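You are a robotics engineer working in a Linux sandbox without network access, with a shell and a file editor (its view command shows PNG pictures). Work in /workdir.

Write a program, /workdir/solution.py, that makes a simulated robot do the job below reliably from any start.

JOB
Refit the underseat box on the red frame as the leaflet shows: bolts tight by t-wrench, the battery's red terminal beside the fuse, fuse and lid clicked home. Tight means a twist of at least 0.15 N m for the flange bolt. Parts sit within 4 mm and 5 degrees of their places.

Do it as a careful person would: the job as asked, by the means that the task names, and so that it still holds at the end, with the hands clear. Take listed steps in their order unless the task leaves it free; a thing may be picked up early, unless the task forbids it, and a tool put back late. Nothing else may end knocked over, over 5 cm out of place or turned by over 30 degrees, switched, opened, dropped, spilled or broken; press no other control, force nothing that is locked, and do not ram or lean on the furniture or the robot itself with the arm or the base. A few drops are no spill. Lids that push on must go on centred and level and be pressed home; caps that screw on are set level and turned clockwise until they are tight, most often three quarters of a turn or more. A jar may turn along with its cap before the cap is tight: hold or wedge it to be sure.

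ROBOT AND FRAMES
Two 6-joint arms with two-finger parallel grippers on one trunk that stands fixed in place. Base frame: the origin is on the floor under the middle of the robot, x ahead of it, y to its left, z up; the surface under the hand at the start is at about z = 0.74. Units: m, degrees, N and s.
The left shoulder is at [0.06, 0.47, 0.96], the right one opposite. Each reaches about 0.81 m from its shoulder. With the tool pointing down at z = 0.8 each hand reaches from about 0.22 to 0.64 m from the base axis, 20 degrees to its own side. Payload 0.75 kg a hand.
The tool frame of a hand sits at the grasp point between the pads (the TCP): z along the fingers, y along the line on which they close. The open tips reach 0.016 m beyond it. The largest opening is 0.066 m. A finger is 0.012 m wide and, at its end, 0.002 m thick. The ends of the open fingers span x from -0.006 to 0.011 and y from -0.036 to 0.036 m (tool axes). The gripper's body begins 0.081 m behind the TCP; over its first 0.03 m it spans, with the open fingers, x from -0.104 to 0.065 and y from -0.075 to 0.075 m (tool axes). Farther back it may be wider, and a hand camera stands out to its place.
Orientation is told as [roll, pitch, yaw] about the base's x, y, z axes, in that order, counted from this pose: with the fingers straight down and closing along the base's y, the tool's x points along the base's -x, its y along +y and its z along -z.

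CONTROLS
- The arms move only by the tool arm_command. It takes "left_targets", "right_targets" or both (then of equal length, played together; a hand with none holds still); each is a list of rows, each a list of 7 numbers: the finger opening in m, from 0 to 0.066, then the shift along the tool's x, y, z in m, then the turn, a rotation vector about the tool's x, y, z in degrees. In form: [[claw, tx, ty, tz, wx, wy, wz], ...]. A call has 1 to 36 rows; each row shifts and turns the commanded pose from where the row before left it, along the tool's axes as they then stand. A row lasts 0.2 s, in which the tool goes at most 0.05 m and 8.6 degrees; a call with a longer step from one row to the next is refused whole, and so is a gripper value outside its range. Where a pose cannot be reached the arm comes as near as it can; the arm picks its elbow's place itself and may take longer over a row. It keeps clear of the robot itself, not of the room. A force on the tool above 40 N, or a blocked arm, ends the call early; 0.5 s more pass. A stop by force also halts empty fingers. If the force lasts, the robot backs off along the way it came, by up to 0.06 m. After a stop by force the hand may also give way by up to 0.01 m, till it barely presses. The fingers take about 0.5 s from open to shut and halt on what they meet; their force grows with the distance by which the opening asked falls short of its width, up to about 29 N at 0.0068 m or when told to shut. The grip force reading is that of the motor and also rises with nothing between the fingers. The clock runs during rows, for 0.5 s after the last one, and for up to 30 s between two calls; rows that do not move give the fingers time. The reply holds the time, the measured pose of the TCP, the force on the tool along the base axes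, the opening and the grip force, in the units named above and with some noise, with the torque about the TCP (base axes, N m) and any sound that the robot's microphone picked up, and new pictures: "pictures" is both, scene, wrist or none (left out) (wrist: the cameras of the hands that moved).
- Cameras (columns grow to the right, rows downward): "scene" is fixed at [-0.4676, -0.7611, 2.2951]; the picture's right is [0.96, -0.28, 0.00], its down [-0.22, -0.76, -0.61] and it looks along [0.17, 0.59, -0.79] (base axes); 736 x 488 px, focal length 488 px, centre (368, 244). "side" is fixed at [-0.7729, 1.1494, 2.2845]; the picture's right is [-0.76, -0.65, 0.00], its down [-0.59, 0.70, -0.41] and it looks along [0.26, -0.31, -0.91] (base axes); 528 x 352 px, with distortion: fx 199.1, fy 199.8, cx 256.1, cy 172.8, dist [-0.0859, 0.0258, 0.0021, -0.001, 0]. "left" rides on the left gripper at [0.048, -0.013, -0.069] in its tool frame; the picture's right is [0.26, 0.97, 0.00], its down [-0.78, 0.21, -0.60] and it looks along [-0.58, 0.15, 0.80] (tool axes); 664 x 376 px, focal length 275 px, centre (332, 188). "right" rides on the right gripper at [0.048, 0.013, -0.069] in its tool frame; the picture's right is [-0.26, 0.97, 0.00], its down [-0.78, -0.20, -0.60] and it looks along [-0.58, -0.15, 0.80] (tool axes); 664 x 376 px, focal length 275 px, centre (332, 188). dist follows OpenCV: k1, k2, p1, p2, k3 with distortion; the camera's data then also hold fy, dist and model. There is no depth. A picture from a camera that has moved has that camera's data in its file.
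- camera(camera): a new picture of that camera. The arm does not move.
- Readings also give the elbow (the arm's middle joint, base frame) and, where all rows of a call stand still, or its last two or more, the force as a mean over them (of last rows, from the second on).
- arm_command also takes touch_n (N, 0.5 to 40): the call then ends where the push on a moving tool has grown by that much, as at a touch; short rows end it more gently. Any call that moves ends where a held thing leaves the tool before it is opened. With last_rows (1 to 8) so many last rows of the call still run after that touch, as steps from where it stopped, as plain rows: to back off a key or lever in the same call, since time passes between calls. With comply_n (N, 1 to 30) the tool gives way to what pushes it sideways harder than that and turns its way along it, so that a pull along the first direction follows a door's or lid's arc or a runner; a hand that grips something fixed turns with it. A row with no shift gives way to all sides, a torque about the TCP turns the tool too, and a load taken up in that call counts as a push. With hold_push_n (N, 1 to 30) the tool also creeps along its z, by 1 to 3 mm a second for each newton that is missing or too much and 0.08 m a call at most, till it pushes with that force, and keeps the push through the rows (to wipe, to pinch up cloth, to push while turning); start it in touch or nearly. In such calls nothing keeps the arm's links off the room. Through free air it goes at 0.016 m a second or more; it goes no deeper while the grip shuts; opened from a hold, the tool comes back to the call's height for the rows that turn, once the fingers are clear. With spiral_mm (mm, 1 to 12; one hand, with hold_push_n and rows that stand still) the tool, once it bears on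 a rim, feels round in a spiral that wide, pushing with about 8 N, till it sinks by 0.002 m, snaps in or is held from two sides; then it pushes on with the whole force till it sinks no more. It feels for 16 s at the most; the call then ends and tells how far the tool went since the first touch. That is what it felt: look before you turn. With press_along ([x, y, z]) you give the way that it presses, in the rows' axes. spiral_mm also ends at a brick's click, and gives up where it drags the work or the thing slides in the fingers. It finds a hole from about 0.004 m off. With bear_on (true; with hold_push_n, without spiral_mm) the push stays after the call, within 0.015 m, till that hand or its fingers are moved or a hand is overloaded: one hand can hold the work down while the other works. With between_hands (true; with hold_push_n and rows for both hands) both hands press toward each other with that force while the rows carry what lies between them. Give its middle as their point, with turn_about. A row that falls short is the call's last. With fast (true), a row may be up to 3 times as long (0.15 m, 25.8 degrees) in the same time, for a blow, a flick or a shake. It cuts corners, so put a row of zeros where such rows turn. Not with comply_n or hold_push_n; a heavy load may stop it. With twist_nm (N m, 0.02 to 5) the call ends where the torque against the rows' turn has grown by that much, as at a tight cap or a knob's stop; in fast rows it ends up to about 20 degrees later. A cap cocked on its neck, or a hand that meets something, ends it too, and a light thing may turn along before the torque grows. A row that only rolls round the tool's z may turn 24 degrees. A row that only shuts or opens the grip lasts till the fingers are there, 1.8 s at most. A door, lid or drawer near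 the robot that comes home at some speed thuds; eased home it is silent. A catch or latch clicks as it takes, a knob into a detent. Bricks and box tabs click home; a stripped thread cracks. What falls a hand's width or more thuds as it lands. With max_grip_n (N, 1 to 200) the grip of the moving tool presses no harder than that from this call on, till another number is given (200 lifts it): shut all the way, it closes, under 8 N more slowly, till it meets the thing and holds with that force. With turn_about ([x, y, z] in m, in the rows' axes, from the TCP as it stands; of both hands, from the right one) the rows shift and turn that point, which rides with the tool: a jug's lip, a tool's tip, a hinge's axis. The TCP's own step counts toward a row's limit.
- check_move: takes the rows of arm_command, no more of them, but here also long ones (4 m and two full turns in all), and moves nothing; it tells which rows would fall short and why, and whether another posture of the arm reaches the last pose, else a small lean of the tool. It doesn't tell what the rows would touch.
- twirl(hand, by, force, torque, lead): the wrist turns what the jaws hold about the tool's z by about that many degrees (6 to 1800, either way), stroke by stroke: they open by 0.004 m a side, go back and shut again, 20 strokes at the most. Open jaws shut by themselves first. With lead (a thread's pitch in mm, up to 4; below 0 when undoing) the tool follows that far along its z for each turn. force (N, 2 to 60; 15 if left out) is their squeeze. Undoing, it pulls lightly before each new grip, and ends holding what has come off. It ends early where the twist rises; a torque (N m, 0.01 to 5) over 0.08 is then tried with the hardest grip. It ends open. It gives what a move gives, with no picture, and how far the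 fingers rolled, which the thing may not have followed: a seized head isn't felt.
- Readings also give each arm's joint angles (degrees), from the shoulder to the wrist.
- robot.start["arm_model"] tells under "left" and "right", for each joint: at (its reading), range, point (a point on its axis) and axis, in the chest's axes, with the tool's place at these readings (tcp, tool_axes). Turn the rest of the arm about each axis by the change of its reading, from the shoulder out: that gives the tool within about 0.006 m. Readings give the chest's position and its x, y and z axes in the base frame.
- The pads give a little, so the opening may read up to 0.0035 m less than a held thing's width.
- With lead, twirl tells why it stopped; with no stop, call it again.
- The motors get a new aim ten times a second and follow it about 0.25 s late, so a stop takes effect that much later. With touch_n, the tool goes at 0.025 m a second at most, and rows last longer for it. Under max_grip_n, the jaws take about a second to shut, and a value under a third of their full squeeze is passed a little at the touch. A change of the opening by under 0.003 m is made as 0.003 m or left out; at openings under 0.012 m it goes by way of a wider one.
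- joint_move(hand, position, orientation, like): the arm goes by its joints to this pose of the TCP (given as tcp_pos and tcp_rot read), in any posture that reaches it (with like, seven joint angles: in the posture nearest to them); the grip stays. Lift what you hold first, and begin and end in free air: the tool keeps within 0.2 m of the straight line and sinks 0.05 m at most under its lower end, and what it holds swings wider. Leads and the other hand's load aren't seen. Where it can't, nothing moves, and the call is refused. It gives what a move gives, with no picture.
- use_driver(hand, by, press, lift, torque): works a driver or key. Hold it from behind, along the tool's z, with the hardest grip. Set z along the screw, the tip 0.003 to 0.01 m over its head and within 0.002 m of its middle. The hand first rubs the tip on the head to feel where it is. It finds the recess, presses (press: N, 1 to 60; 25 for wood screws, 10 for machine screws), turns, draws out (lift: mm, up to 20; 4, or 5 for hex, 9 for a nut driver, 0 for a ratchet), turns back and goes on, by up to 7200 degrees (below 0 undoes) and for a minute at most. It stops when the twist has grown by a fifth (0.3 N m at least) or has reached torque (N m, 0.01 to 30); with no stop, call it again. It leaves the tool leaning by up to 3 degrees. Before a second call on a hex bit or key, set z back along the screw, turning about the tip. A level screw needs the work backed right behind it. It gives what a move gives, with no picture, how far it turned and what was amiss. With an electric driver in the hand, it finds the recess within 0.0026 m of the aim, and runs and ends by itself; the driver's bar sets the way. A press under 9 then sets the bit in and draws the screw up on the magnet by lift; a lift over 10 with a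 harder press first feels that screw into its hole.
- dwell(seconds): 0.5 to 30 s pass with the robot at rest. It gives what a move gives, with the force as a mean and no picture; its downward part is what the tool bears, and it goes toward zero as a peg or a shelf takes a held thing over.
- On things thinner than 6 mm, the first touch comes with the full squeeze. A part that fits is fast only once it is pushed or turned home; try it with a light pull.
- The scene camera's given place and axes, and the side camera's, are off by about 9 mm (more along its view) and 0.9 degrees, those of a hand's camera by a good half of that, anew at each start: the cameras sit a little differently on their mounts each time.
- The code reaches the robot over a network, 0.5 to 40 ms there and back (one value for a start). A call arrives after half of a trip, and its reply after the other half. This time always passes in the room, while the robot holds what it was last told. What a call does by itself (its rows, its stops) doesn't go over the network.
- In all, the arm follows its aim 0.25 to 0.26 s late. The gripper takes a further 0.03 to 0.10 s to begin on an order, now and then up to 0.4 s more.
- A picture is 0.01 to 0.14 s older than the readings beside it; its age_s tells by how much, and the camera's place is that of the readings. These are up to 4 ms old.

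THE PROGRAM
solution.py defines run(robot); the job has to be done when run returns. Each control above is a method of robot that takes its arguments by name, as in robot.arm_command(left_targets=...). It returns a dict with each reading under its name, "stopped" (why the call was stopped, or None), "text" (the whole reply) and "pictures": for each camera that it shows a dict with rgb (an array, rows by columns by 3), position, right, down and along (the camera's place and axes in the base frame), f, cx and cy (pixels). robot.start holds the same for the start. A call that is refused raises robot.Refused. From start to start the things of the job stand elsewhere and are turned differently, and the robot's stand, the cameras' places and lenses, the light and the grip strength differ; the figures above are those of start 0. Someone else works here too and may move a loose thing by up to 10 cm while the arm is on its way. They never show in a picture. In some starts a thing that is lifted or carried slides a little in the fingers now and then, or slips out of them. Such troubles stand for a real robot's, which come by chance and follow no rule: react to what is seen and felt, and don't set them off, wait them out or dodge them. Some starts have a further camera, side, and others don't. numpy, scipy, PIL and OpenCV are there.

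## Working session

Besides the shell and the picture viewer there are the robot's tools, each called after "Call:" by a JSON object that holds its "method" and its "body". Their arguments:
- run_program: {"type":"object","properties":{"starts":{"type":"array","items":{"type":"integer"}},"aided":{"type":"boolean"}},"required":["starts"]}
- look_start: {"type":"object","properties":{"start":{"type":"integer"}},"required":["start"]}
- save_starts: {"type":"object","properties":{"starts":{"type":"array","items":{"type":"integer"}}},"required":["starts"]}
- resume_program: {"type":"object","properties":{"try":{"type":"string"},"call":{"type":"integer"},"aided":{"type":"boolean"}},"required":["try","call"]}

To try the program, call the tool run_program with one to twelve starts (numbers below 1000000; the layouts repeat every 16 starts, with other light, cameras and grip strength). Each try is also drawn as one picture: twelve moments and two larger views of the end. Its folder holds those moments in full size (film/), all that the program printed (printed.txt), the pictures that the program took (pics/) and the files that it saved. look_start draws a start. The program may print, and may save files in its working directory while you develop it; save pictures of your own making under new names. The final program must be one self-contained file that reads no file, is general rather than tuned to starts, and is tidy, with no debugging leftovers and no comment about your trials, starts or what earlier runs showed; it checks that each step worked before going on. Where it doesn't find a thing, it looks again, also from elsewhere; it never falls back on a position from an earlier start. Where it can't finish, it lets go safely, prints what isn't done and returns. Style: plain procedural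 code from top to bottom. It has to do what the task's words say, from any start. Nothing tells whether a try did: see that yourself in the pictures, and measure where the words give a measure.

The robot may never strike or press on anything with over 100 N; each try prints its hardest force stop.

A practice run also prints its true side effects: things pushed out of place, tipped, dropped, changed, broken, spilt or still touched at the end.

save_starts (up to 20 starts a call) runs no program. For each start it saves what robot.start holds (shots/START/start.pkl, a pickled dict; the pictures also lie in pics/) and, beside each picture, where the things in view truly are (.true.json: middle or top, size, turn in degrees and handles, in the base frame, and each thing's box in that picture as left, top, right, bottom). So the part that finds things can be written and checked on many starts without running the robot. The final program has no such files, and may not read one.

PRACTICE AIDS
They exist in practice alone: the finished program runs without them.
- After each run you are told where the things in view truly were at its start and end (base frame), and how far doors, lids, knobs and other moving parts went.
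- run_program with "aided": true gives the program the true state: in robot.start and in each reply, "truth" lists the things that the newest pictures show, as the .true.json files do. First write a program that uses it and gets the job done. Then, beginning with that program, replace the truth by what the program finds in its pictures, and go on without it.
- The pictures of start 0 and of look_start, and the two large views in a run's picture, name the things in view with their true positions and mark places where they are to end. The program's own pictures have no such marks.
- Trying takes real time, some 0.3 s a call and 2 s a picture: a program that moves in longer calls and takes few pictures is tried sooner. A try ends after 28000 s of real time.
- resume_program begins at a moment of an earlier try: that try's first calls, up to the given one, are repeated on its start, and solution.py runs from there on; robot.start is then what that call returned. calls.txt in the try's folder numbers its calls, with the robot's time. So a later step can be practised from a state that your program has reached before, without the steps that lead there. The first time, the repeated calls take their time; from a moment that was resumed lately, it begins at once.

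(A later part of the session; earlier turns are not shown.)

```bash
cd /workdir; cat src/p5.py src/p6.py
```

```text
# -------------------------------------------------- the things, in millimetres

def mirrored(half):
    """The outline of a thing whose half at positive y is given from its low x to its high x."""
    return np.array([(x, -y) for x, y in half] + list(half)[::-1], float)


def both(part):
    return [part(1), part(-1)]


HOLES = np.array([(-181.7, -50), (-181.7, 50), (181.7, -85), (181.7, 85)])
PLATES = ((-199, -165), (-79, 79)), ((165, 199), (-114, 114))
PLATE_TOP, BOX_RISE, COLLAR_TOP = 118.8, 14, 110
FRAME = shape(8, *[prism(rectangle(*plate), 112, PLATE_TOP) for plate in PLATES],
              *both(lambda s: rod((-175, 78 * s, 100), (-10, 110 * s, 100), 9)),
              *both(lambda s: rod((-10, 110 * s, 100), (128, 123 * s, 100), 9)),
              *both(lambda s: rod((186, 119 * s, 10), (186, 119 * s, 100), 9)),
              *both(lambda s: rod((-188, 78 * s, 10), (-188, 78 * s, 100), 9)),
              *[marking(ring(3, 12, *hole), PLATE_TOP) for hole in HOLES])

RIM = mirrored([(-163.5, 52), (-159.4, 69.5), (-136, 78.4), (0.6, 101.6), (143, 115.6), (158, 109), (164.5, 93)])
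SOCKET = np.array([-70.8, -51.9, 73.6])
BOX = shape(5, marking(RIM, 109.4), marking(rectangle((-58, -53.5), (-86, 86)), 99.5),
            marking(rectangle((-161.5, -152.6), (-45, 45)), 99.5), marking(rectangle((19.5, 85), (-8.4, 9.2)), 4.4),
            marking([(-166, 65), (-196.5, 65), (-196.5, -65), (-166, -65)], 109.4, False),
            marking([(166, 100), (196.5, 100), (196.5, -100), (166, -100)], 109.4, False),
            marking(rectangle((-11.2, 11.2), (-14.3, 14.3)) + SOCKET[:2], SOCKET[2]),
            marking(rectangle((-8.6, 8.6), (-11.6, 11.6)) + SOCKET[:2], SOCKET[2]),
            *[marking(ring(r, 16, *hole), COLLAR_TOP) for hole in HOLES for r in (3.7, 8.9)])
THREAD = shape(1, marking(ring(2.9, 16), 0))
COLLAR = shape(1.5, marking(ring(3.7, 16), 0), marking(ring(8.9, 24), 0))
BOX_HULL = shape(20, *[marking(RIM * (1 - (109.4 - z) * np.array([4, 7]) / 1e4), z) for z in (0, 20, 42, 64, 86, 109.4)],
                 marking(rectangle((-196.5, -166), (-65, 65)), 104), marking(rectangle((166, 196.5), (-100, 100)), 104))
BATTERY = shape(4, prism(rectangle((-19, 19), (-56, 56)), 0, 85),
                marking(rectangle((-17, 7), (-55, -32.5)), 86.7), marking(rectangle((-17, 7), (32.5, 55)), 86.7))
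LID_EDGE = mirrored([(-53.2, 52), (-48.5, 65), (-33.3, 71.8), (53, 86.2)])
LID = shape(4, marking(LID_EDGE, 3), marking(rectangle((-42.7, 4), (-35.5, 35.5)), 3.3),
            marking([(-30.5, -35.5), (-30.5, 35.5)], 3.3, False), prism(rectangle((16, 26), (-25.5, 25.5)), 3, 15))
FUSE = shape(1.5, prism(rectangle((-7, 7), (-10, 10)), 0, 22), prism(rectangle((-7.8, 7.8), (-10.6, 10.6)), 22, 34))
BOLT = shape(1.5, prism(ring(5.77, 6), 1.3, 9), prism(ring(7, 24), 0, 1.3, True), prism(ring(2.5, 16), -10, 0, True))
BOLT_CLOSE = shape(1, prism(ring(5.7, 6), 1.3, 8.4), marking(ring(5, 6), 9), prism(ring(6.9, 24), 0, 1.3, True),
                   prism(ring(2.5, 16), -10, 0, True))
WRENCH_PARTS = (prism(ring(8.2, 24), 0, 29, True), prism(ring(4.5, 24), 29, 155, True),
                rod((-90, 0, 159.5), (90, 0, 159.5), 4.5))
WRENCH, STEM, HANDLE = shape(4, *WRENCH_PARTS), shape(4, *WRENCH_PARTS[:2]), shape(4, WRENCH_PARTS[2])
WRENCH_HULL = shape(10, marking(ring(8.2, 8), -45), prism(ring(7, 4), -45, 155), WRENCH_PARTS[2])    # with room to slide
RACK = shape(4, prism(rectangle((-30, 30), (-105, 105)), 0, 7.7), prism(rectangle((-13, 13), (-88.5, 50.5)), 7.7, 21.5),
             *[marking(ring(2.4, 8, 0, y), 21.5) for y in (-73, -37, -1, 35)])
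STAND_FLOOR, STAND_TOP, LEAFLET_SLOPE = 8, 57, 54
STAND = shape(3, prism(rectangle((-18, 18), (-18, 18)), 8, STAND_TOP), marking(ring(9.8, 24), STAND_TOP))
TRUNK = block(np.eye(4), (-250, 187), (-650, 650), (0, 855))
UNSEEN = [TRUNK, block(np.eye(4), (150, 900), (-900, 900), (0, 935)), block(np.eye(4), (720, 900), (-900, 900), (0, 1100)),
          block(np.eye(4), (-600, 600), (-1200, -620), (0, 2000))]    # where the hands stay out until they have looked


def frame_blocks(T):
    tubes = [block(T @ pose(rz(turn * s), [0, 0.111 * s, 0]), xs, (-10, 10), (90, 110))
             for s in (1, -1) for turn, xs in ((11, (-200, 0)), (4.5, (0, 195)))]
    legs = [block(T @ shift(np.array([x, y * s, 0]) * MM), (-9, 9), (-9, 9), (0, 110))
            for s in (1, -1) for x, y in ((186, 119), (-188, 78))]
    plates = [block(T, *plate, (90, PLATE_TOP)) for plate in PLATES]
    return tubes + legs + plates + [block(T, (-205, 205), (-135, 135), (0, 10))]


def box_blocks(T):
    walls = []
    for a, b in zip(RIM, np.roll(RIM, -1, 0)):
        wall = T @ pose(rz(bearing(b - a)) @ rot(X, 4.5), np.r_[a, 109.4] * MM)
        walls.append(block(wall, (0, np.linalg.norm(b - a)), (0, 4), (-109.7, 0)))
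    return walls + [block(T, (-197, -163), (-65, 65), (104, 110)), block(T, (164, 197), (-100, 100), (104, 110)),
                    block(T, (-58, -53.5), (-88, 88), (0, 99.5)), block(T, (-162, -152.6), (-45, 45), (90, 99.5)),
                    block(T, (-82, -58), (-66.2, -37.6), (0, SOCKET[2])), block(T, (-155, -30), (-72, 72), (0, 4.4)),
                    block(T, (-30, 155), (-92, 92), (0, 4.4))] + both(
        lambda s: block(T @ shift(np.array([22.3 * s - 111.9, 0, 0]) * MM), (-1.3, 1.3), (-60, 60), (0, 34)))


def battery_blocks(T):
    return [block(T, (-19.5, 19.5), (-56.5, 56.5), (0, 85))] + both(
        lambda s: block(T @ shift(Y * 0.044 * s), (-11, 1), (-6, 6), (0, 94)))


def lid_blocks(T):
    return [block(T, (-53, 53), (-86, 86), (0, 3)), block(T, (16, 26), (-26, 26), (0, 19))]


def fuse_blocks(T):
    return [block(T, (-7.8, 7.8), (-10.6, 10.6), (0, 34))]


def bolt_blocks(T):
    return [block(T, (-7, 7), (-7, 7), (0, 9)), block(T, (-2.5, 2.5), (-2.5, 2.5), (-10, 0))]


def wrench_blocks(T):
    """Thicker than the wrench, which could else pass between the points that stand for a hand."""
    return [block(T, (-9, 9), (-9, 9), (0, 164)), block(T, (-93, 93), (-9, 9), (150.5, 168.5))]


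def stand_blocks(T):
    return [block(T, (-28, 28), (-32, 32), (0, 8)), block(T, (-18, 18), (-18, 18), (0, STAND_TOP))]


def rack_blocks(T):
    screws = [block(T @ shift(np.array([x, y, 0]) * MM), (-3, 3), (-3, 3), (0, 10.7))
              for x, y in product((-22.5, 22.5), (-96, 96))]
    return screws + [block(T, (-30, 30), (-105, 105), (0, 7.7)), block(T, (-13, 13), (-88.5, 50.5), (0, 21.5))]


# ------------------------------------------------ ways to hold and to move them

def tool_on(R, point, pad=PAD):
    """The pose of a tool that is turned by R and has its pads at a point."""
    return pose(R, point - R @ pad)


def facing(direction, closing):
    """The turn of a tool that points along a direction and closes along another."""
    z = unit(direction)
    y = unit(closing - z * (z @ closing))
    return np.c_[np.cross(y, z), y, z]


def grips(point, closing, leans, width, gap, dislike=0.0, direction=-Z, seats=True):
    """Grips on a point of a thing (mm), leaning about the line on which the fingers close. The fingers
    read `width` on it and open by `gap` to take it; `seats` tells if it can be fitted in such a grip."""
    return [dict(tool=tool_on(facing(rot(closing, -lean) @ direction, s * closing), np.array(point) * MM),
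                 width=width * MM, gap=gap * MM, dislike=dislike + 0.4 * (min(abs(lean), 60) / 45) ** 2, seats=seats)
            for lean in leans for s in (1, -1)]


def wall_grips(xs, depth):
    """Grips on the long walls of the box, `depth` under their rim."""
    found = []
    for x, side in product(xs, (1, -1)):
        y, beyond = np.interp([x, x + 1], *RIM[:len(RIM) // 2].T) * -1
        R = rz(bearing([1, beyond - y]) * side) @ rot(X, -4.5 * side)
        point = np.array([x, side * (y - 2), 109.4]) - depth * R[:, 2]
        found += grips(point, R[:, 1] * side, range(-30, 31, 10), 3.5, 30, abs(x - np.mean(xs)) / 40, -R[:, 2])
    return found


LEANS = list(product([0], (0, -8, 8, -15, 15)))
SKEWS = list(product((0, -15, 15, -30, 30), (0, -12, 12)))
KIND = dict(
    frame=dict(model=FRAME, blocks=frame_blocks, centre=(0, 0, 110)),
    rack=dict(model=RACK, blocks=rack_blocks, centre=(0, 0, 10)),
    stand=dict(model=STAND, blocks=stand_blocks, centre=(0, 0, STAND_TOP)),
    wrench=dict(model=WRENCH, hull=WRENCH_HULL, body=WRENCH['points'],
                blocks=wrench_blocks, mass=0.19, centre=(0, 0, 120), rests=[np.eye(3)]),
    box=dict(model=BOX, hull=BOX_HULL, blocks=box_blocks, mass=0.5, centre=(0, 0, 50), rests=[np.eye(3)], rise=0.04,
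             doubt=[1, 1, 1, 4, 1, 1], skews=[(0, 0)], grips=wall_grips((-12, 14, 40), 24)),
    battery=dict(model=BATTERY, blocks=battery_blocks, mass=0.45, centre=(0, 0, 42), rests=[np.eye(3)], rise=0.04,
                 doubt=[2, 1, 2, 2, 3, 2], skews=LEANS,
                 grips=grips((0, 0, 70), X, (-42, -35, -25, -12, 0, 12, 25, 35, 42), 38.5, 60)),
    lid=dict(model=LID, blocks=lid_blocks, mass=0.05, centre=(5, 0, 3), rests=[np.eye(3)], rise=0.04,
             doubt=[2, 1, 2, 2, 3, 2], skews=LEANS,
             grips=grips((21, 0, 11), X, (-42, -35, -25, -12, 0, 12, 25, 35, 42), 9, 26)),
    fuse=dict(model=FUSE, blocks=fuse_blocks, mass=0.01, centre=(0, 0, 17), rests=[ry(87), np.eye(3)], rise=0.035,
              lies=[ry(87), ry(101), ry(73), ry(93) @ rz(18), ry(93) @ rz(-18), ry(88) @ rz(90), ry(0), ry(180)],
              scores=(0.5, 0.6), doubt=[1, 0.5, 1, 1, 4, 3], skews=SKEWS,
              grips=[dict(how, dislike=how['dislike'] + 4 * max(0, how['tool'][2, 0]))    # a low camera sees its foot
                     for how in grips((0, 0, 28), Y, range(-30, 31, 10), 20.5, 34)]
              + grips((0, 0, 27), Y, (-43, 43), 20.5, 34, seats=False)
              + grips((0, 0, 24), Y, (-115, -90, -65, 65, 90, 115), 20.5, 34, seats=False)
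              + grips((0, 0, 24), X, (-115, -90, -65, -43, 43, 65, 90, 115), 15, 28, 0.3, seats=False)
              + grips((0, 0, 17), Z, (-25, 0, 25), 33.5, 48, 1.5, X, False)
              + grips((0, 0, 17), Z, (-25, 0, 25), 33.5, 48, 1.5, -X, False)),
    bolt=dict(model=BOLT, blocks=bolt_blocks, mass=0.01, centre=(0, 0, 3), rests=[ry(106)], rise=0.035,
              lies=[ry(106) @ rz(30), ry(100), ry(65) @ rz(15), ry(52), ry(180)],
              scores=(0.36, 0.45), doubt=[0.8, 0.5, 0.8, 2, 4, 3], skews=SKEWS,
              grips=grips((0, 0, 3.5), Y, (22, 35, 48, 55, 60, 63), 12.6, 24)[1::2]
              + grips((0, 0, 3.5), Y, (35, 50, 63, 80, 93, 106, 120, 137, 150), 12.6, 24, seats=False)
              + grips((0, 0, 3.5), Y, (65, 80, 93, 106, 120, 137, 150), 12.6, 19, 1, seats=False)
              + grips((0, 0, -7), Y, (80, 106, 128, 148), 4.3, 12, 1.5, seats=False)
              + grips((0, 0, -0.5), Z, (-20, 0, 20), 18.5, 28, 2, X, False)))


def kind(name):
    return KIND[name.split()[0]]


def outline(name):
    points = kind(name).get('hull', kind(name)['model'])['points']
    return points[::len(points) // (500 if name == 'box' else 150) + 1]


def resting(model, R, place):
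    """The pose of a shape that is turned by R and lies on the surface at `place`."""
    points = model['points'] @ R.T
    return pose(R, place - [*(points[:, :2].min(0) + points[:, :2].max(0)) / 2, min(points[:, 2].min(), 0)])


def load_of(name, tool):
    """The mass of a thing, and its centre in the frame of a tool that has this pose on it."""
    return kind(name)['mass'], at(inv(tool), np.array(kind(name)['centre']) * MM)


def effort(h, name, poses, grip, gap):
    """How awkward it is to lead a thing through some poses in a grip; infinite where it can't be done."""
    tools = [P @ grip['tool'] for P in poses]
    q = posture(h, tools[0]) if abs(tools[0][2, 1]) < 0.3 and tools[0][2, 2] < -0.4 else None
    rest = None if q is None else trace(h, q, tools[1:])
    if rest is None:
        return np.inf
    qs, skip = np.array([q] + rest), (name, 'other arm', 'load')
    room = least_room(h, qs, gap, skip, 0.002)
    if room < 0.0005:
        return np.inf
    around = least_room(h, qs, gap, skip + ('table',), 0.012)
    wants = ((40 - qs[:, 2].min()) / 15, (25 - np.abs(qs[:, 4]).min()) / 8, (0.006 - room) / 0.002,
             (0.014 - around) / 0.007, (strain(h, q, load_of(name, grip['tool'])) - STALL + 0.7) / 0.8)
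    return grip['dislike'] + np.sum(np.maximum(wants, 0) ** 2)


def slide(h, name, P, T):
    """The shifts over the table, one after the other, that bring a thing at P with the tool on it at T to
    where it can be lifted, or None. Small things are pushed aside only if need be."""
    load, points = load_of(name, inv(P) @ T), at(P, outline(name))
    if load[0] < HEAVY:
        return []
    for spare, small in ((0.8, []), (0.45, []), (0.6, BOLTS + ['fuse']), (0.2, [])):
        skip, seen = (name, 'table', 'other arm', 'load', *small), {(0, 0)}
        ways = [(strain(h, posture(h, T, 1.5), load), distances(points, skip).min(), [(0, 0)])]
        while ways and len(seen) < 250:
            torque, room, way = heappop(ways)
            if torque < STALL - spare:
                return [np.r_[cell, 0] * 0.01 for cell in way[1:]]
            for cell in set(product(*[(c - 1, c, c + 1) for c in way[-1]])) - seen:
                seen.add(cell)
                by = np.r_[cell, 0] * 0.01
                q, left = posture(h, shift(by) @ T), distances(points + by, skip).min()
                if q is not None and left > min(0.004, room + 0.001) and clearance(h, q, 0.04, skip) > 0.003:
                    heappush(ways, (strain(h, q, load), left, way + [cell]))
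    return None


def lifts(P, height):
    return [up(z) @ P for z in np.linspace(0.003, height, int(height / 0.04) + 2)]


def rest_places(name, near):
    """Poses in which a thing can be put down on the way: on the table and clear of the rest. A bolt can also
    stand on its head on a flange of the fitted box, for where the hands share no other place."""
    spots = NOW['spots'][distances(NOW['spots'], (name, 'table')) > 0.025]
    reach = np.array([np.linalg.norm(spots - SHOULDER[h], axis=1) for h in HANDS])
    room = np.minimum(distances(spots + 0.05 * Z, (name, 'table')), 0.09)
    wishes = [reach.max(0), np.linalg.norm(spots - near, axis=1), *np.abs(reach - 0.55)]
    places = []
    for R, yaw in product(kind(name)['rests'], range(0, 360, 20)):
        P = resting(kind(name)['model'], rz(yaw) @ R, np.zeros(3))
        points = at(P, outline(name))
        chosen = []
        for wish in wishes:
            order = np.argsort(wish - 3 * room + 0.2 * wishes[0])[:150]
            spot = next((s for s in spots[order] if distances(points + s, (name, 'table')).min() > 0.008), None)
            if spot is not None and all(np.linalg.norm(spot - other) > 0.05 for other in chosen):
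                chosen.append(spot)
        places += [shift(spot) @ P for spot in chosen]
        if name in BOLTS and 'box' in FITTED:
            places += [pose(rz(yaw) @ ry(180), at(PLACE['box'], np.array([x, y, COLLAR_TOP + 9]) * MM))
                       for x, y in ((-181, 0), (181, -25))]
    return places


def efforts(h, name, grip, endings, places):
    """The effort of fitting a thing by each of the endings in a grip, and of having it at each place."""
    return np.array([effort(h, name, way, grip, grip['width'] + 0.005) if grip['seats'] else np.inf for way in endings]
                    + [effort(h, name, lifts(P, kind(name)['rise']), grip, grip['gap']) for P in places])


def hazard(name, T, gap):
    """The risk in taking a thing with the tool at T: that the fingers land on something beside it if they are
    a little off, or that it goes wrong as it did before."""
    points = at(up(0.003) @ T, hand_points(gap))
    room = min(distances(points + [*offset, 0], (name, 'table')).min() for offset in ring(3, 8) * MM)
    return (min(room, 0) / 0.0007) ** 2 + 5 * sum(apart(T, U) < 0.005 and angle(T, U) < 10 for U in NOW['tried'])


def plan(name, P, endings, chance=0.0):
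    """How to take a thing at P so that it gets to its place with the least effort, directly or by way of
    places where it is taken anew. Gives the hand, the grip, the tool's pose, those places and what is
    left to do from each. With no endings the thing only has to be put aside."""
    keys = [(h, grip) for h in HANDS for grip in kind(name)['grips']]
    places, n = rest_places(name, P[:3, 3]), len(endings)
    table = np.array([efforts(h, name, grip, endings, places) for h, grip in keys])
    raised = np.array([place[2, 3] > NOW['table'] + 0.05 for place in places])
    left = np.r_[np.zeros(n), np.full(len(places), np.inf if n else 0)]
    for _ in range(3 if n else 0):
        left[n:] = (table[:, n:] + (table + left).min(1, keepdims=True)).min(0) + 3 + 4 * raised
    if name.startswith('bolt'):
        P = pose(rz(bearing(P[:3, 2])) @ ry(slant(P[:3, 2])), P[:3, 3])
    spins = range(0, 360, 20) if name.startswith('bolt') and P[2, 2] < -0.9 else [0]
    options = []
    for (k, (h, grip)), spin, (yaw, lean) in product(enumerate(keys), spins, kind(name)['skews']):
        skew = abs(yaw) / 8 + abs(lean) / 5
        bound = (table[k] + left)[n if skew else 0:].min(initial=np.inf) + skew + RANDOM.uniform(0, chance)
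        S = P @ pose(rz(spin))
        T = S @ grip['tool']
        S = about(at(T, PAD), rz(yaw) @ rot(np.cross(Z, T[:3, 1]), lean)) @ S
        options.append((bound, h, dict(grip, seats=grip['seats'] and not skew), S))
    best = (np.inf,)
    for bound, h, grip, S in sorted(options, key=lambda option: option[0]):
        if bound + grip['dislike'] < best[0]:
            T, total = S @ grip['tool'], bound + effort(h, name, lifts(S, kind(name)['rise']), grip, grip['gap'])
            total += total < best[0] and hazard(name, T, grip['gap'])
            if total < best[0] and slide(h, name, P, T) is not None:
                best = total, h, grip, T
    if np.isinf(best[0]):
        raise Failed('no hand can bring the %s to its place' % name)
    return (*best[1:], places, left)
```

```bash
cd /workdir; cat src/p7.py src/p7a.py src/p7b.py src/p7c.py
```

```text
# ------------------------------------------------- survey and calibration

def survey():
    for h in HANDS[::-1]:
        park(h)
    WORLD['unseen'] = UNSEEN
    views = survey_half('left') + survey_half('right')
    del WORLD['unseen']
    return views


def survey_half(h):
    """Pictures of one half of the bench from high up, in postures that differ as much as they can."""
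    chosen = [ARM[h]['q']]
    for y, x in product((0.55, 0.4, 0.25, 0.1, -0.05), (0.28, 0.4, 0.52, 0.64)):
        tries = (solve(h, look_pose(h, np.array([x, y * SIDE[h], NOW['table']]), *how), parked(h), 10)
                 for how in RANDOM.uniform((0.26, 0, -180, -180), (0.5, 42, 180, 180), (400, 4)))
        options = [q for q in tries if q is not None and -80 < q[0] * SIDE[h] < 25 and abs(q[3]) < 110
                   and abs(q[5]) < 130 and 0.02 < clearance(h, q, 0.066) < 0.07]
        options.sort(key=lambda q: np.linalg.norm((q - chosen) * [1, 2, 1.5, 1, 1, 0.5], axis=1).min())
        chosen += options[-1:]
    views, left = [], chosen[1:]
    while left:
        travel(h, left.pop(np.argmin(np.abs(left - ARM[h]['q']).max(1))), 0.066)
        views.append(snap(h))
    park(h)
    return views


def plan_view(view, image, corner, size, z, pixel):
    """An image of a view as seen from above on the level z: rows run along x, columns along y.
    Gives it, the part of it that the view covers, and the map from it to the picture."""
    camera = view['camera']
    to_picture = LENS @ camera[:3, :3].T @ np.c_[Y * pixel, X * pixel, np.r_[corner, z] - camera[:3, 3]]
    flat, free = (cv2.warpPerspective(layer, to_picture, size[::-1], flags=cv2.INTER_LINEAR | cv2.WARP_INVERSE_MAP)
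                  for layer in (image, view['free']))
    rows, columns = np.ogrid[:size[0], :size[1]]
    depth = to_picture[2, 0] * columns + to_picture[2, 1] * rows + to_picture[2, 2]
    return flat, np.uint8((free > 0) & (depth > 0.02) & (depth < 0.65)), to_picture


def features(view):
    """Marks that can be recognised from another side: their rays in the camera's frame, and their looks."""
    corner = on_plane(view['camera'], [[332, 130]], NOW['table'])[0, :2] - 0.4
    grey = cv2.cvtColor(view['rgb'], cv2.COLOR_RGB2GRAY)
    flat, covered, to_picture = plan_view(view, grey, corner, (800, 800), NOW['table'], MM)
    sift = cv2.SIFT_create(2500, contrastThreshold=0.008, edgeThreshold=8, enable_precise_upscale=True)
    found = sift.detect(cv2.GaussianBlur(flat, (0, 0), 0.6), cv2.erode(covered, np.ones((11, 11))))
    keys = [cv2.KeyPoint(*place, size, 0, 0, octave) for place, size, octave
            in sorted({(k.pt, k.size, k.octave) for k in found}) if 2 < size < 18]
    if len(keys) < 2:
        return np.zeros((0, 3)), np.zeros((0, 128), np.float32)
    keys, looks = sift.compute(flat, keys)
    sights = unit(np.array([(*k.pt, 1) for k in keys]) @ (np.linalg.inv(LENS) @ to_picture).T)
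    return sights, np.sqrt(looks / (looks.sum(1, keepdims=True) + 1e-9))


def matches(views):
    """The marks that two views share: for each, the two views' numbers and the two rays."""
    marks = [features(view) for view in views]
    ground = []
    for view, (sights, _) in zip(views, marks):
        d = sights @ view['camera'][:3, :3].T
        ground.append(view['camera'][:3, 3] + d * (NOW['table'] + 0.02 - view['camera'][2, 3]) / d[:, 2:])
    rows = []
    for i, j in combinations(range(len(views)), 2):
        if min(len(ground[i]), len(ground[j])) > 10 and apart(views[i]['camera'], views[j]['camera']) > 0.03:
            alike = marks[i][1] @ marks[j][1].T
            a = np.flatnonzero(alike.max(1) > 0.9)
            alike = alike[a] * (cdist(ground[i][a], ground[j]) < 0.12)
            b, first = alike.argmax(1), alike.max(1)
            mutual = first >= alike.max(0, initial=0)[b]
            alike[np.arange(len(a)), b] = 0
            good = mutual & (first > 0.9) & (1 - first < 0.55 * (1 - alike.max(1)))
            if good.sum() > 7:
                rows += [(i, j, marks[i][0][k], marks[j][0][n], good.sum()) for k, n in zip(a[good], b[good])]
    return [np.array(column) for column in zip(*rows)]


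def meetings(cameras, i, j, sights_i, sights_j):
    """Where the two rays of each match meet, by how many pixels they miss, and the pixels per m of height."""
    a, b = (np.einsum('nij,nj->ni', cameras[k, :3, :3], s) for k, s in ((i, sights_i), (j, sights_j)))
    base, normal = cameras[j, :3, 3] - cameras[i, :3, 3], np.cross(a, b)
    square = np.sum(normal ** 2, 1) + 1e-6
    far_a, far_b = (np.sum(np.cross(base, d) * normal, 1) / square for d in (b, a))
    points = cameras[i, :3, 3] + (a * far_a[:, None] + base + b * far_b[:, None]) / 2
    spread = np.hypot(*(np.linalg.norm(np.cross(base, d), axis=1) for d in (a, b)))
    return points, FOCAL * np.sum(base * normal, 1) / spread, FOCAL * np.sqrt(square) / 0.5


def calibrate(views):
    """Find how each arm leans, how far its joints are off and how its camera sits, so that all views agree
    with each other and with a level bench. Gives the marks' places."""
    i, j, sights_i, sights_j, shared = matches(views)
    doubt = np.tile([1.5, 1.5, 1, 0.3, 0.3, 0.02] + [1, 1, 1, 2.5, 2.5, 2] + [4, 4, 9, 0.3, 0.3, 0.3], 2)

    def observe(x):
        for h, part in zip(HANDS, x.reshape(2, 3, 6)):
            base = about(SHOULDER[h], rot(part[0, 3:], 1))
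            bias = (fk(h, AHEAD) - base @ fk(h, AHEAD + part[1]))[:3, 3] + part[0, :3] * MM
            ARM[h].update(base=base, bias=bias, offsets=part[1], mount=MOUNT[h] @ twist(part[2]))
        cameras = np.array([tool_at(v['hand'], v['q']) @ ARM[v['hand']]['mount'] for v in views])
        points, misses, sharpness = meetings(cameras, i, j, sights_i, sights_j)
        return np.r_[misses, (points[:, 2] - NOW['table']) * sharpness], points

    x = np.zeros(36)
    for scale in (40, 25, 15, 10, 6, 4, 3, 2, 1.5, 1, 0.9, 0.8, 0.8, 0.8):
        slopes = np.transpose([observe(x + step)[0] for step in np.diag(doubt) * 0.01])
        errors, points = observe(x)
        slopes = (slopes - errors[:, None]) / 0.01
        on_bench = (np.abs(points[:, 2] - NOW['table']) < 0.004) * (scale < 1) * 0.5
        weights = np.r_[np.ones(len(i)), on_bench] / np.tile(1 + shared / 20, 2) / (1 + (errors / scale) ** 2) ** 2
        x -= doubt * np.linalg.solve((slopes.T * weights) @ slopes + np.eye(36), (slopes.T * weights) @ errors + x / doubt)
    errors, points = observe(x)
    for view in views:
        place_view(view)
    good = np.abs(errors[:len(i)]) < 1
    return points[good]


# ----------------------------------------------------------- finding things

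def plan_edges(view, corner, size, z, pixel, contrast):
    """The edges in a plan view: their strength, and a vector with twice the angle of their normal."""
    flat, covered, _ = plan_view(view, log_image(view), corner, size, z, pixel)
    yy, xy, xx = products(flat)
    strength = np.sqrt(xx + yy) + 1e-6
    return np.dstack([xx + yy, xx - yy, 2 * xy]) / (strength * (strength + contrast))[..., None], covered


def edge_map(views, corner, size, z, pixel):
    """The edges that the views agree on at the level z."""
    total, count = np.zeros((*size, 2), np.float32), np.zeros((*size, 1), np.float32)
    for view in views:
        edges, covered = plan_edges(view, corner, size, z, pixel, 0.04)
        covered = cv2.erode(covered, np.ones((3, 3)))[..., None]
        total += edges[..., 1:] * covered
        count += covered
    return total / (count + 1)


def peaks(image, window):
    found = np.argwhere((image == cv2.dilate(image, np.ones((window, window)))) & (image > 0))
    return found[np.argsort(-image[tuple(found.T)])]


def yellowness(colours):
    return np.minimum(colours[..., 0], colours[..., 1]) - colours[..., 2]


def specks(name, views, centre, reach, z):
    """The places on the level z where the views agree on something yellow like the fuse, or with edges all
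    round like a bolt, and how marked each of them is."""
    pixel = 1.5 * MM
    corner, size = np.asarray(centre[:2]) - reach, tuple(int(n) for n in 2 * reach * np.ones(2) / pixel)
    layers = []
    for view in views:
        if name == 'fuse':
            flat, covered, _ = plan_view(view, log_image(view), corner, size, z, pixel)
            marked = 150 * cv2.GaussianBlur(yellowness(flat), (0, 0), 4)
        else:
            edges, covered = plan_edges(view, corner, size, z, pixel, 0.1)
            edges = cv2.GaussianBlur(edges, (0, 0), 1.8)
            marked = 500 * (edges[..., 0] - np.hypot(edges[..., 1], edges[..., 2]))
        layers.append(np.uint8(np.where(cv2.erode(covered, np.ones((9, 9))), np.clip(marked, 0, 254), 255)))
    layers = np.sort(layers, 0)
    count = np.sum(layers < 255, 0)
    median = cv2.blur(np.float32(np.take_along_axis(layers, count[None] // 2, 0)[0] * (count > 2)), (3, 3))
    return [(median[i, j], np.r_[corner + np.array([i, j]) * pixel, z]) for i, j in peaks(median, 9)[:500]]


def candidates(views, model, centre, reach, floor):
    """Where a shape may stand on a floor within `reach` of a place: the edges that it shows from above are
    matched with those of the views."""
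    P = resting(model, np.eye(3), np.zeros(3))
    above = dict(camera=pose(DOWN, 0.8 * Z), free=np.ones((HEIGHT, WIDTH)))
    points, normals, weights = seen_edges(above, model, P)
    near = np.abs(points[:, 2:] - points[:, 2]) < 0.0045
    chosen = near[np.argmax(near @ weights)]
    points, normals, weights = points[chosen], normals[chosen] * [-1, 1], weights[chosen]
    radius = np.linalg.norm(points[:, :2], axis=1).max()
    pixel = np.clip(radius / 40, MM, 2 * MM)
    half = int(radius / pixel) + 3
    corner = np.asarray(centre[:2]) - reach - half * pixel
    size = tuple(int(n) for n in 2 * (reach * np.ones(2) / pixel + half) + 1)
    edges = edge_map(views, corner, size, NOW['table'] + floor + points[:, 2].mean(), pixel)
    best, best_yaw = -1, 0
    for yaw in np.arange(0, 360, np.degrees(2.5 * pixel / radius)):
        template = np.zeros((2 * half + 1, 2 * half + 1, 2), np.float32)
        double = np.radians(2 * (bearing(normals.T) + yaw))
        cells = np.round(points @ rz(yaw).T / pixel).astype(int) + half
        np.add.at(template, (cells[:, 0], cells[:, 1]), np.c_[np.cos(double), np.sin(double)] * weights[:, None])
        match = cv2.matchTemplate(edges, cv2.GaussianBlur(template, (0, 0), 0.8), cv2.TM_CCORR) / weights.sum()
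        best, best_yaw = np.maximum(best, match), np.where(match > best, yaw, best_yaw)
    return [pose(rz(best_yaw[i, j]), np.r_[corner + (np.array([i, j]) + half) * pixel, NOW['table'] + floor]) @ P
            for i, j in peaks(best, 13)[:3]]


BOLTS = ['bolt %d' % n for n in (1, 2, 3, 4)]
BENCH = np.array([0.52, 0]), np.array([0.28, 0.66])    # the middle and the half size of what the hands can reach
SURE = 0.27                                            # a large thing that fits with this score is there
COLOURS = np.array([[1, 1, 1], [2, 0, -2], [-1, 2, -1]]).T * [1 / 3, 0.7, 0.7]


def put(name, P):
    """Note where a thing is."""
    PLACE[name] = P
    WORLD[name] = kind(name)['blocks'](P)


def middle(name, P=None):
    return at(PLACE[name] if P is None else P, np.array(kind(name)['centre']) * MM)


def floors(place):
    """The heights of what a small thing at about a place may lie on."""
    heights = place[2] + np.arange(-24, 16, 0.5) * MM
    columns = [np.r_[xy, 0] + heights[:, None] * Z for xy in ring(6, 4) * MM + place[:2]]
    solid = [heights[distances(column, BOLTS + ['fuse', 'astray']) < 0] for column in columns]
    return {inside[-1] for inside in solid if len(inside)}


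def levels(name):
    """The heights above the table on which a thing may lie, once it has been carried about."""
    if name == 'box':
        return np.array([0, BOX_RISE, 45, 80, PLATE_TOP]) * MM
    in_box = [4.4, COLLAR_TOP] + ([] if 'lies' in kind(name) else [34, 99.5])
    return np.array([0] + [BOX_RISE + z for z in in_box if 'box' in FITTED]) * MM


def redness(views, points):
    colours = [cv2.remap(view['rgb'], np.float32(project(view['camera'], points))[None], None, cv2.INTER_LINEAR)
               for view in views]
    return np.mean(np.log(np.array(colours) + 25.0) @ [1, -0.5, -0.5])


def distinctness(view, model, T):
    """How much the colours within a shape's outline differ from all around it, and suit the thing: the fuse
    is yellow, and a bolt is not brown."""
    pixels = np.clip(project(view['camera'], at(T, model['points'])), 0, [WIDTH - 1, HEIGHT - 1])
    corner = np.maximum(pixels.min(0) - 10, 0).astype(int)
    part = tuple(slice(a, int(b) + 10) for a, b in zip(corner, pixels.max(0)))[::-1]
    free, image = view['free'][part], log_image(dict(rgb=view['rgb'][part]))
    mask = np.zeros_like(free)
    for faces in model['solids']:
        own = (model['points'] @ faces[:, :3].T - faces[:, 3]).max(1) < 0.1 * MM
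        cv2.fillConvexPoly(mask, cv2.convexHull(np.int32((pixels[own] - corner) * 8 + 0.5)), 1, shift=3)
    away = cv2.distanceTransform(1 - mask, cv2.DIST_L2, 3)
    inside, around = image[cv2.erode(mask, np.ones((3, 3))) * free > 0], image[(away > 2.5) & (away < 8)]
    if min(len(inside), len(around)) < 10:
        return 0
    gaps = np.percentile(cdist(inside[::len(inside) // 300 + 1] @ COLOURS, around @ COLOURS), 3, axis=1)
    alien = 1.2 - 2 * np.percentile(yellowness(inside), 75) if model is FUSE else np.percentile(inside @ [1, 0, -1], 75)
    return 0.5 * np.mean(gaps / (gaps + 0.08)) - 0.3 * max(0, alien)


def likeness(name, views, T):
    """The pose near T of the fuse or a bolt, and how well its edges and colours bear it out."""
    model = kind(name)['model']
    T, score = refine(views, model, T, [1, 1, 0.7, 3, 3, 6], (1.3, 1, 1, 0, 0, 0))
    return T, score + sum(distinctness(view, model, T) for view in views) / max(len(views), 1)


def ruled_out(name, P):
    """A small thing cannot be inside another, nor where the fingers keep missing it; and a collar of the box
    only looks like a bolt on its head."""
    centre = middle(name, P)
    collar = cdist(at(inv(PLACE['box']), [centre])[:, :2], HOLES * MM).min() < 0.005 and P[2, 2] < -0.9
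    misses = sum(np.linalg.norm(centre - other) < 0.008 for other in NOW['missed'])
    return collar or misses > 2 or distances(centre[None], ('table', 'astray', name))[0] < 0.002


def fit_small(name, views, place):
    """The pose and likeness of a bolt or fuse that lies, in whatever way, close to a place."""
    K, views = kind(name), showing(views, place)[:3]
    grid = np.pad(lattice((-11, 11), (-11, 11), (0, 0), 1.4) / MM, ((0, 0), (0, 3)))
    fits = []
    for R in K['lies']:
        found = []
        for floor, yaw in product(floors(place), range(0, 360 if abs(R[2, 2]) < 0.9 else 180, 18)):
            T = resting(K['model'], rz(yaw) @ R, np.r_[place[:2], floor])
            scores = edge_scores(views, K['model'], T, grid, 1.3)[0]
            found.append((scores.max(), shift(grid[scores.argmax(), :3] * MM) @ T))
        fits += [likeness(name, views, T) for _, T in sorted(found, key=lambda fit: -fit[0])[:3]]
    return max((fit for fit in fits if not ruled_out(name, fit[0])), key=lambda fit: fit[1], default=(shift(place), 0))


def fit_large(name, views, P):
    """The pose of a thing that stands at about P, or there the other way round, and its score."""
    views = showing(views, middle(name, P))[:6]
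    spread = [2.5, 2.5, 1, 0.3, 0.3, 1.5] if P[2, 3] < NOW['table'] + 0.01 else [4, 4, 7, 4, 4, 2.5]
    P, score = max((refine(views, kind(name)['model'], P @ pose(rz(turn)), spread) for turn in (0, 180)),
                   key=lambda fit: fit[1])
    if name == 'battery' and views:
        pad = lattice((-16, 6), (34, 54), (86.7, 86.7), 4)
        if redness(views, at(P, pad)) > redness(views, at(P, pad * [1, -1, 1])):
            P, score = refine(views, BATTERY, P @ pose(rz(180)), spread)
    return P, score


def find_large(name, views, centre, reach, heights):
    """Find a thing in the views, within `reach` of a place and at one of some heights above the table."""
    fits = [fit_large(name, views, P) for floor in heights
            for P in candidates(views, kind(name)['model'], centre, reach, floor)]
    P, score = max(fits, key=lambda fit: fit[1], default=(None, 0))
    print('   found', name, P is not None and desc(P), round(score, 2))  # DBG
    if score > SURE:
        put(name, P)
    return score > SURE


def find_small(names, views, centre, reach, heights):
    """Look closer at each place where the views hint at the fuse or a bolt, until these are all found."""
    hints = [(mark, place) for floor in heights
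             for mark, place in specks(names[0], views, centre, reach, NOW['table'] + floor + 0.009)
             if any(abs(place[2] - z - 0.005) < 0.011 for z in floors(place))
             and distances(place + np.outer([0.008, 0.02], Z), ('table', 'rack', 'astray')).min() > 0.003]
    likely, certain = kind(names[0])['scores']
    close, tried, fits = [], [], []
    for _, place in sorted(hints, key=lambda hint: -hint[0]):
        if sum(score > certain for _, score in fits) == len(names) or len(tried) > 12 + 25 * np.max(reach):
            break
        if any(np.linalg.norm(place - other) < 0.007 for other in tried):
            continue
        tried.append(place)
        if len(showing(close, place, 0.26)) < 2:
            close = close[-20:] + look(place, 0.19, 2, ('astray',), (0, 35))
        P, score = fit_small(names[0], close, place)
        print('   speck', names[0], (place * 1000).round(), desc(P), round(score, 2), NOW['is'](names[0], P))  # DBG
        same = [fit for fit in fits if np.linalg.norm(middle(names[0], fit[0]) - middle(names[0], P)) < 0.011]
        if score > max([likely] + [fit[1] for fit in same]):
            fits = [fit for fit in fits if not any(fit is other for other in same)] + [(P, score)]
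    for name, (P, _) in zip(names, sorted(fits, key=lambda fit: -fit[1])):
        put(name, P)
    return len(fits) >= len(names)


def map_room(marks):
    """From the marks of the survey: the free part of the bench, the leaning leaflet and the room's side."""
    R = rz(wrap(bearing(PLACE['frame'][:3, 0]), 90))
    bench = marks[np.abs(marks[:, 2] - NOW['table']) < 0.002] @ R
    low, high = np.percentile(bench, (0.3, 99.7), axis=0) / MM
    NOW['spots'] = lattice((low[0] + 25, high[0] - 25), (low[1] + 25, high[1] - 25), [NOW['table'] / MM] * 2, 15) @ R.T
    side = min(-620, low[1] - 70, at(PLACE['box'], outline('box'))[:, 1].min() / MM - 70)
    WORLD['room'] = [TRUNK, block(np.eye(4), (-600, 600), (-1200, side), (0, 2000))]
    heights = marks[:, 2] - NOW['table']
    raised = marks[(heights > 0.025) & (heights < 0.13) & (distances(marks, ('table',)) > 0.02)] - Z * NOW['table']
    best = (0,)
    for yaw in np.arange(-40, 40, 0.5):
        T = pose(rz(yaw) @ ry(-LEAFLET_SLOPE), Z * NOW['table'])
        local = raised @ T[:3, :3]
        for depth in local[::len(local) // 100 + 1, 2]:
            flat = local[np.abs(local[:, 2] - depth) < 0.003]
            best = max(best, (len(flat), T, flat), key=lambda b: b[0])
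    if best[0] > 7:
        (_, right, front), (_, left, _) = np.percentile(best[2], (2, 98), axis=0) / MM
        foot = -front / np.tan(np.radians(LEAFLET_SLOPE))
        WORLD['room'].append(block(best[1], (foot, foot + 335), (min(right, left - 450), max(left, right + 450)),
                                   (front - 200, front + 6)))


def explore():
    """Calibrate the arms and find everything."""
    WORLD.clear()
    PLACE.clear()
    WORLD['room'] = UNSEEN
    views = survey()
    marks = calibrate(views)
    for name in ('frame', 'box', 'battery', 'lid', 'rack', 'wrench'):
        if not find_large(name, views, *BENCH, [STAND_FLOOR * MM * (name == 'wrench')]):
            raise Failed('the %s was not found' % name)
    stand = pose(rz(bearing(PLACE['rack'][:3, 0])), np.r_[PLACE['wrench'][:2, 3], NOW['table']])
    put('stand', stand)
    map_room(marks)
    if not all([find_small(names, views, *BENCH, [0]) for names in (['fuse'], BOLTS)]) and NOW['chance'] < 2:
        raise Failed('the fuse or a bolt was not found')


def seek(name):
    """Find a thing that isn't where it was: around that place, else anywhere on the bench or in the box."""
    def find(views, centre, reach):
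        if 'lies' in kind(name):
            return find_small([name], views, centre, reach, levels(name))
        return find_large(name, views, centre, reach, levels(name))

    WORLD.pop(name, None)
    found = False
    if name in PLACE:
        last = middle(name)
        size = np.linalg.norm(outline(name) - np.array(kind(name)['centre']) * MM, axis=1).max() / MM
        below = last - np.outer(np.arange(0, 0.6, 0.005), Z)
        centre = below[np.argmax(distances(below) < 0.01)]
        top = (centre[2] - NOW['table']) / MM + min(2 * size, 120)
        WORLD['astray'] = [block(shift(np.r_[centre[:2], NOW['table']]), *[(-size - 100, size + 100)] * 2, (0, top))]
        found = find(look(centre, 0.3, 6, list(WORLD), (0, 30)), centre, 0.14)
    if not found and 'box' in FITTED:
        views = [view for x in (-110, 0, 100) for view in
                 look(at(PLACE['box'], np.array([x, 0, 5]) * MM), 0.28, 3, ('astray',), (0, 20))]
        found = find(views, middle('box'), 0.2)
    found = found or find(survey(), *BENCH)
    WORLD.pop('astray', None)
    if not found:
        raise Failed('the %s was not found' % name)


def in_place(name, views):
    """Tell if the views show a thing about where it is believed to be, and note where exactly."""
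    if 'lies' in kind(name):
        P, score = fit_small(name, views, middle(name))
    else:
        P, score = refine(showing(views, middle(name)), kind(name)['model'], PLACE[name], [3, 3, 0.5, 0.2, 0.2, 2.5])
    if views: print('   see', name, desc(P), round(score, 2), NOW['is'](name, P))  # DBG
    there = score > kind(name).get('scores', [SURE])[0]
    if there:
        put(name, P)
    return there


def locate(name):
    """Look where a thing is now, and also its large neighbours: someone may have moved them."""
    for attempt in range(3):
        if name in WORLD:
            views = look(middle(name), 0.16 if 'lies' in kind(name) else 0.22, 2, (name,))
            if in_place(name, views):
                break
        seek(name)
    else:
        raise Failed('the %s was not found' % name)
    for other in ('battery', 'lid'):
        if other != name and other not in FITTED and np.linalg.norm((middle(other) - middle(name))[:2]) < 0.27:
            if not (other in WORLD and (in_place(other, showing(views, middle(other), 0.3))
                                        or in_place(other, look(middle(other), 0.25, 2, (other,))))):
                seek(other)
```

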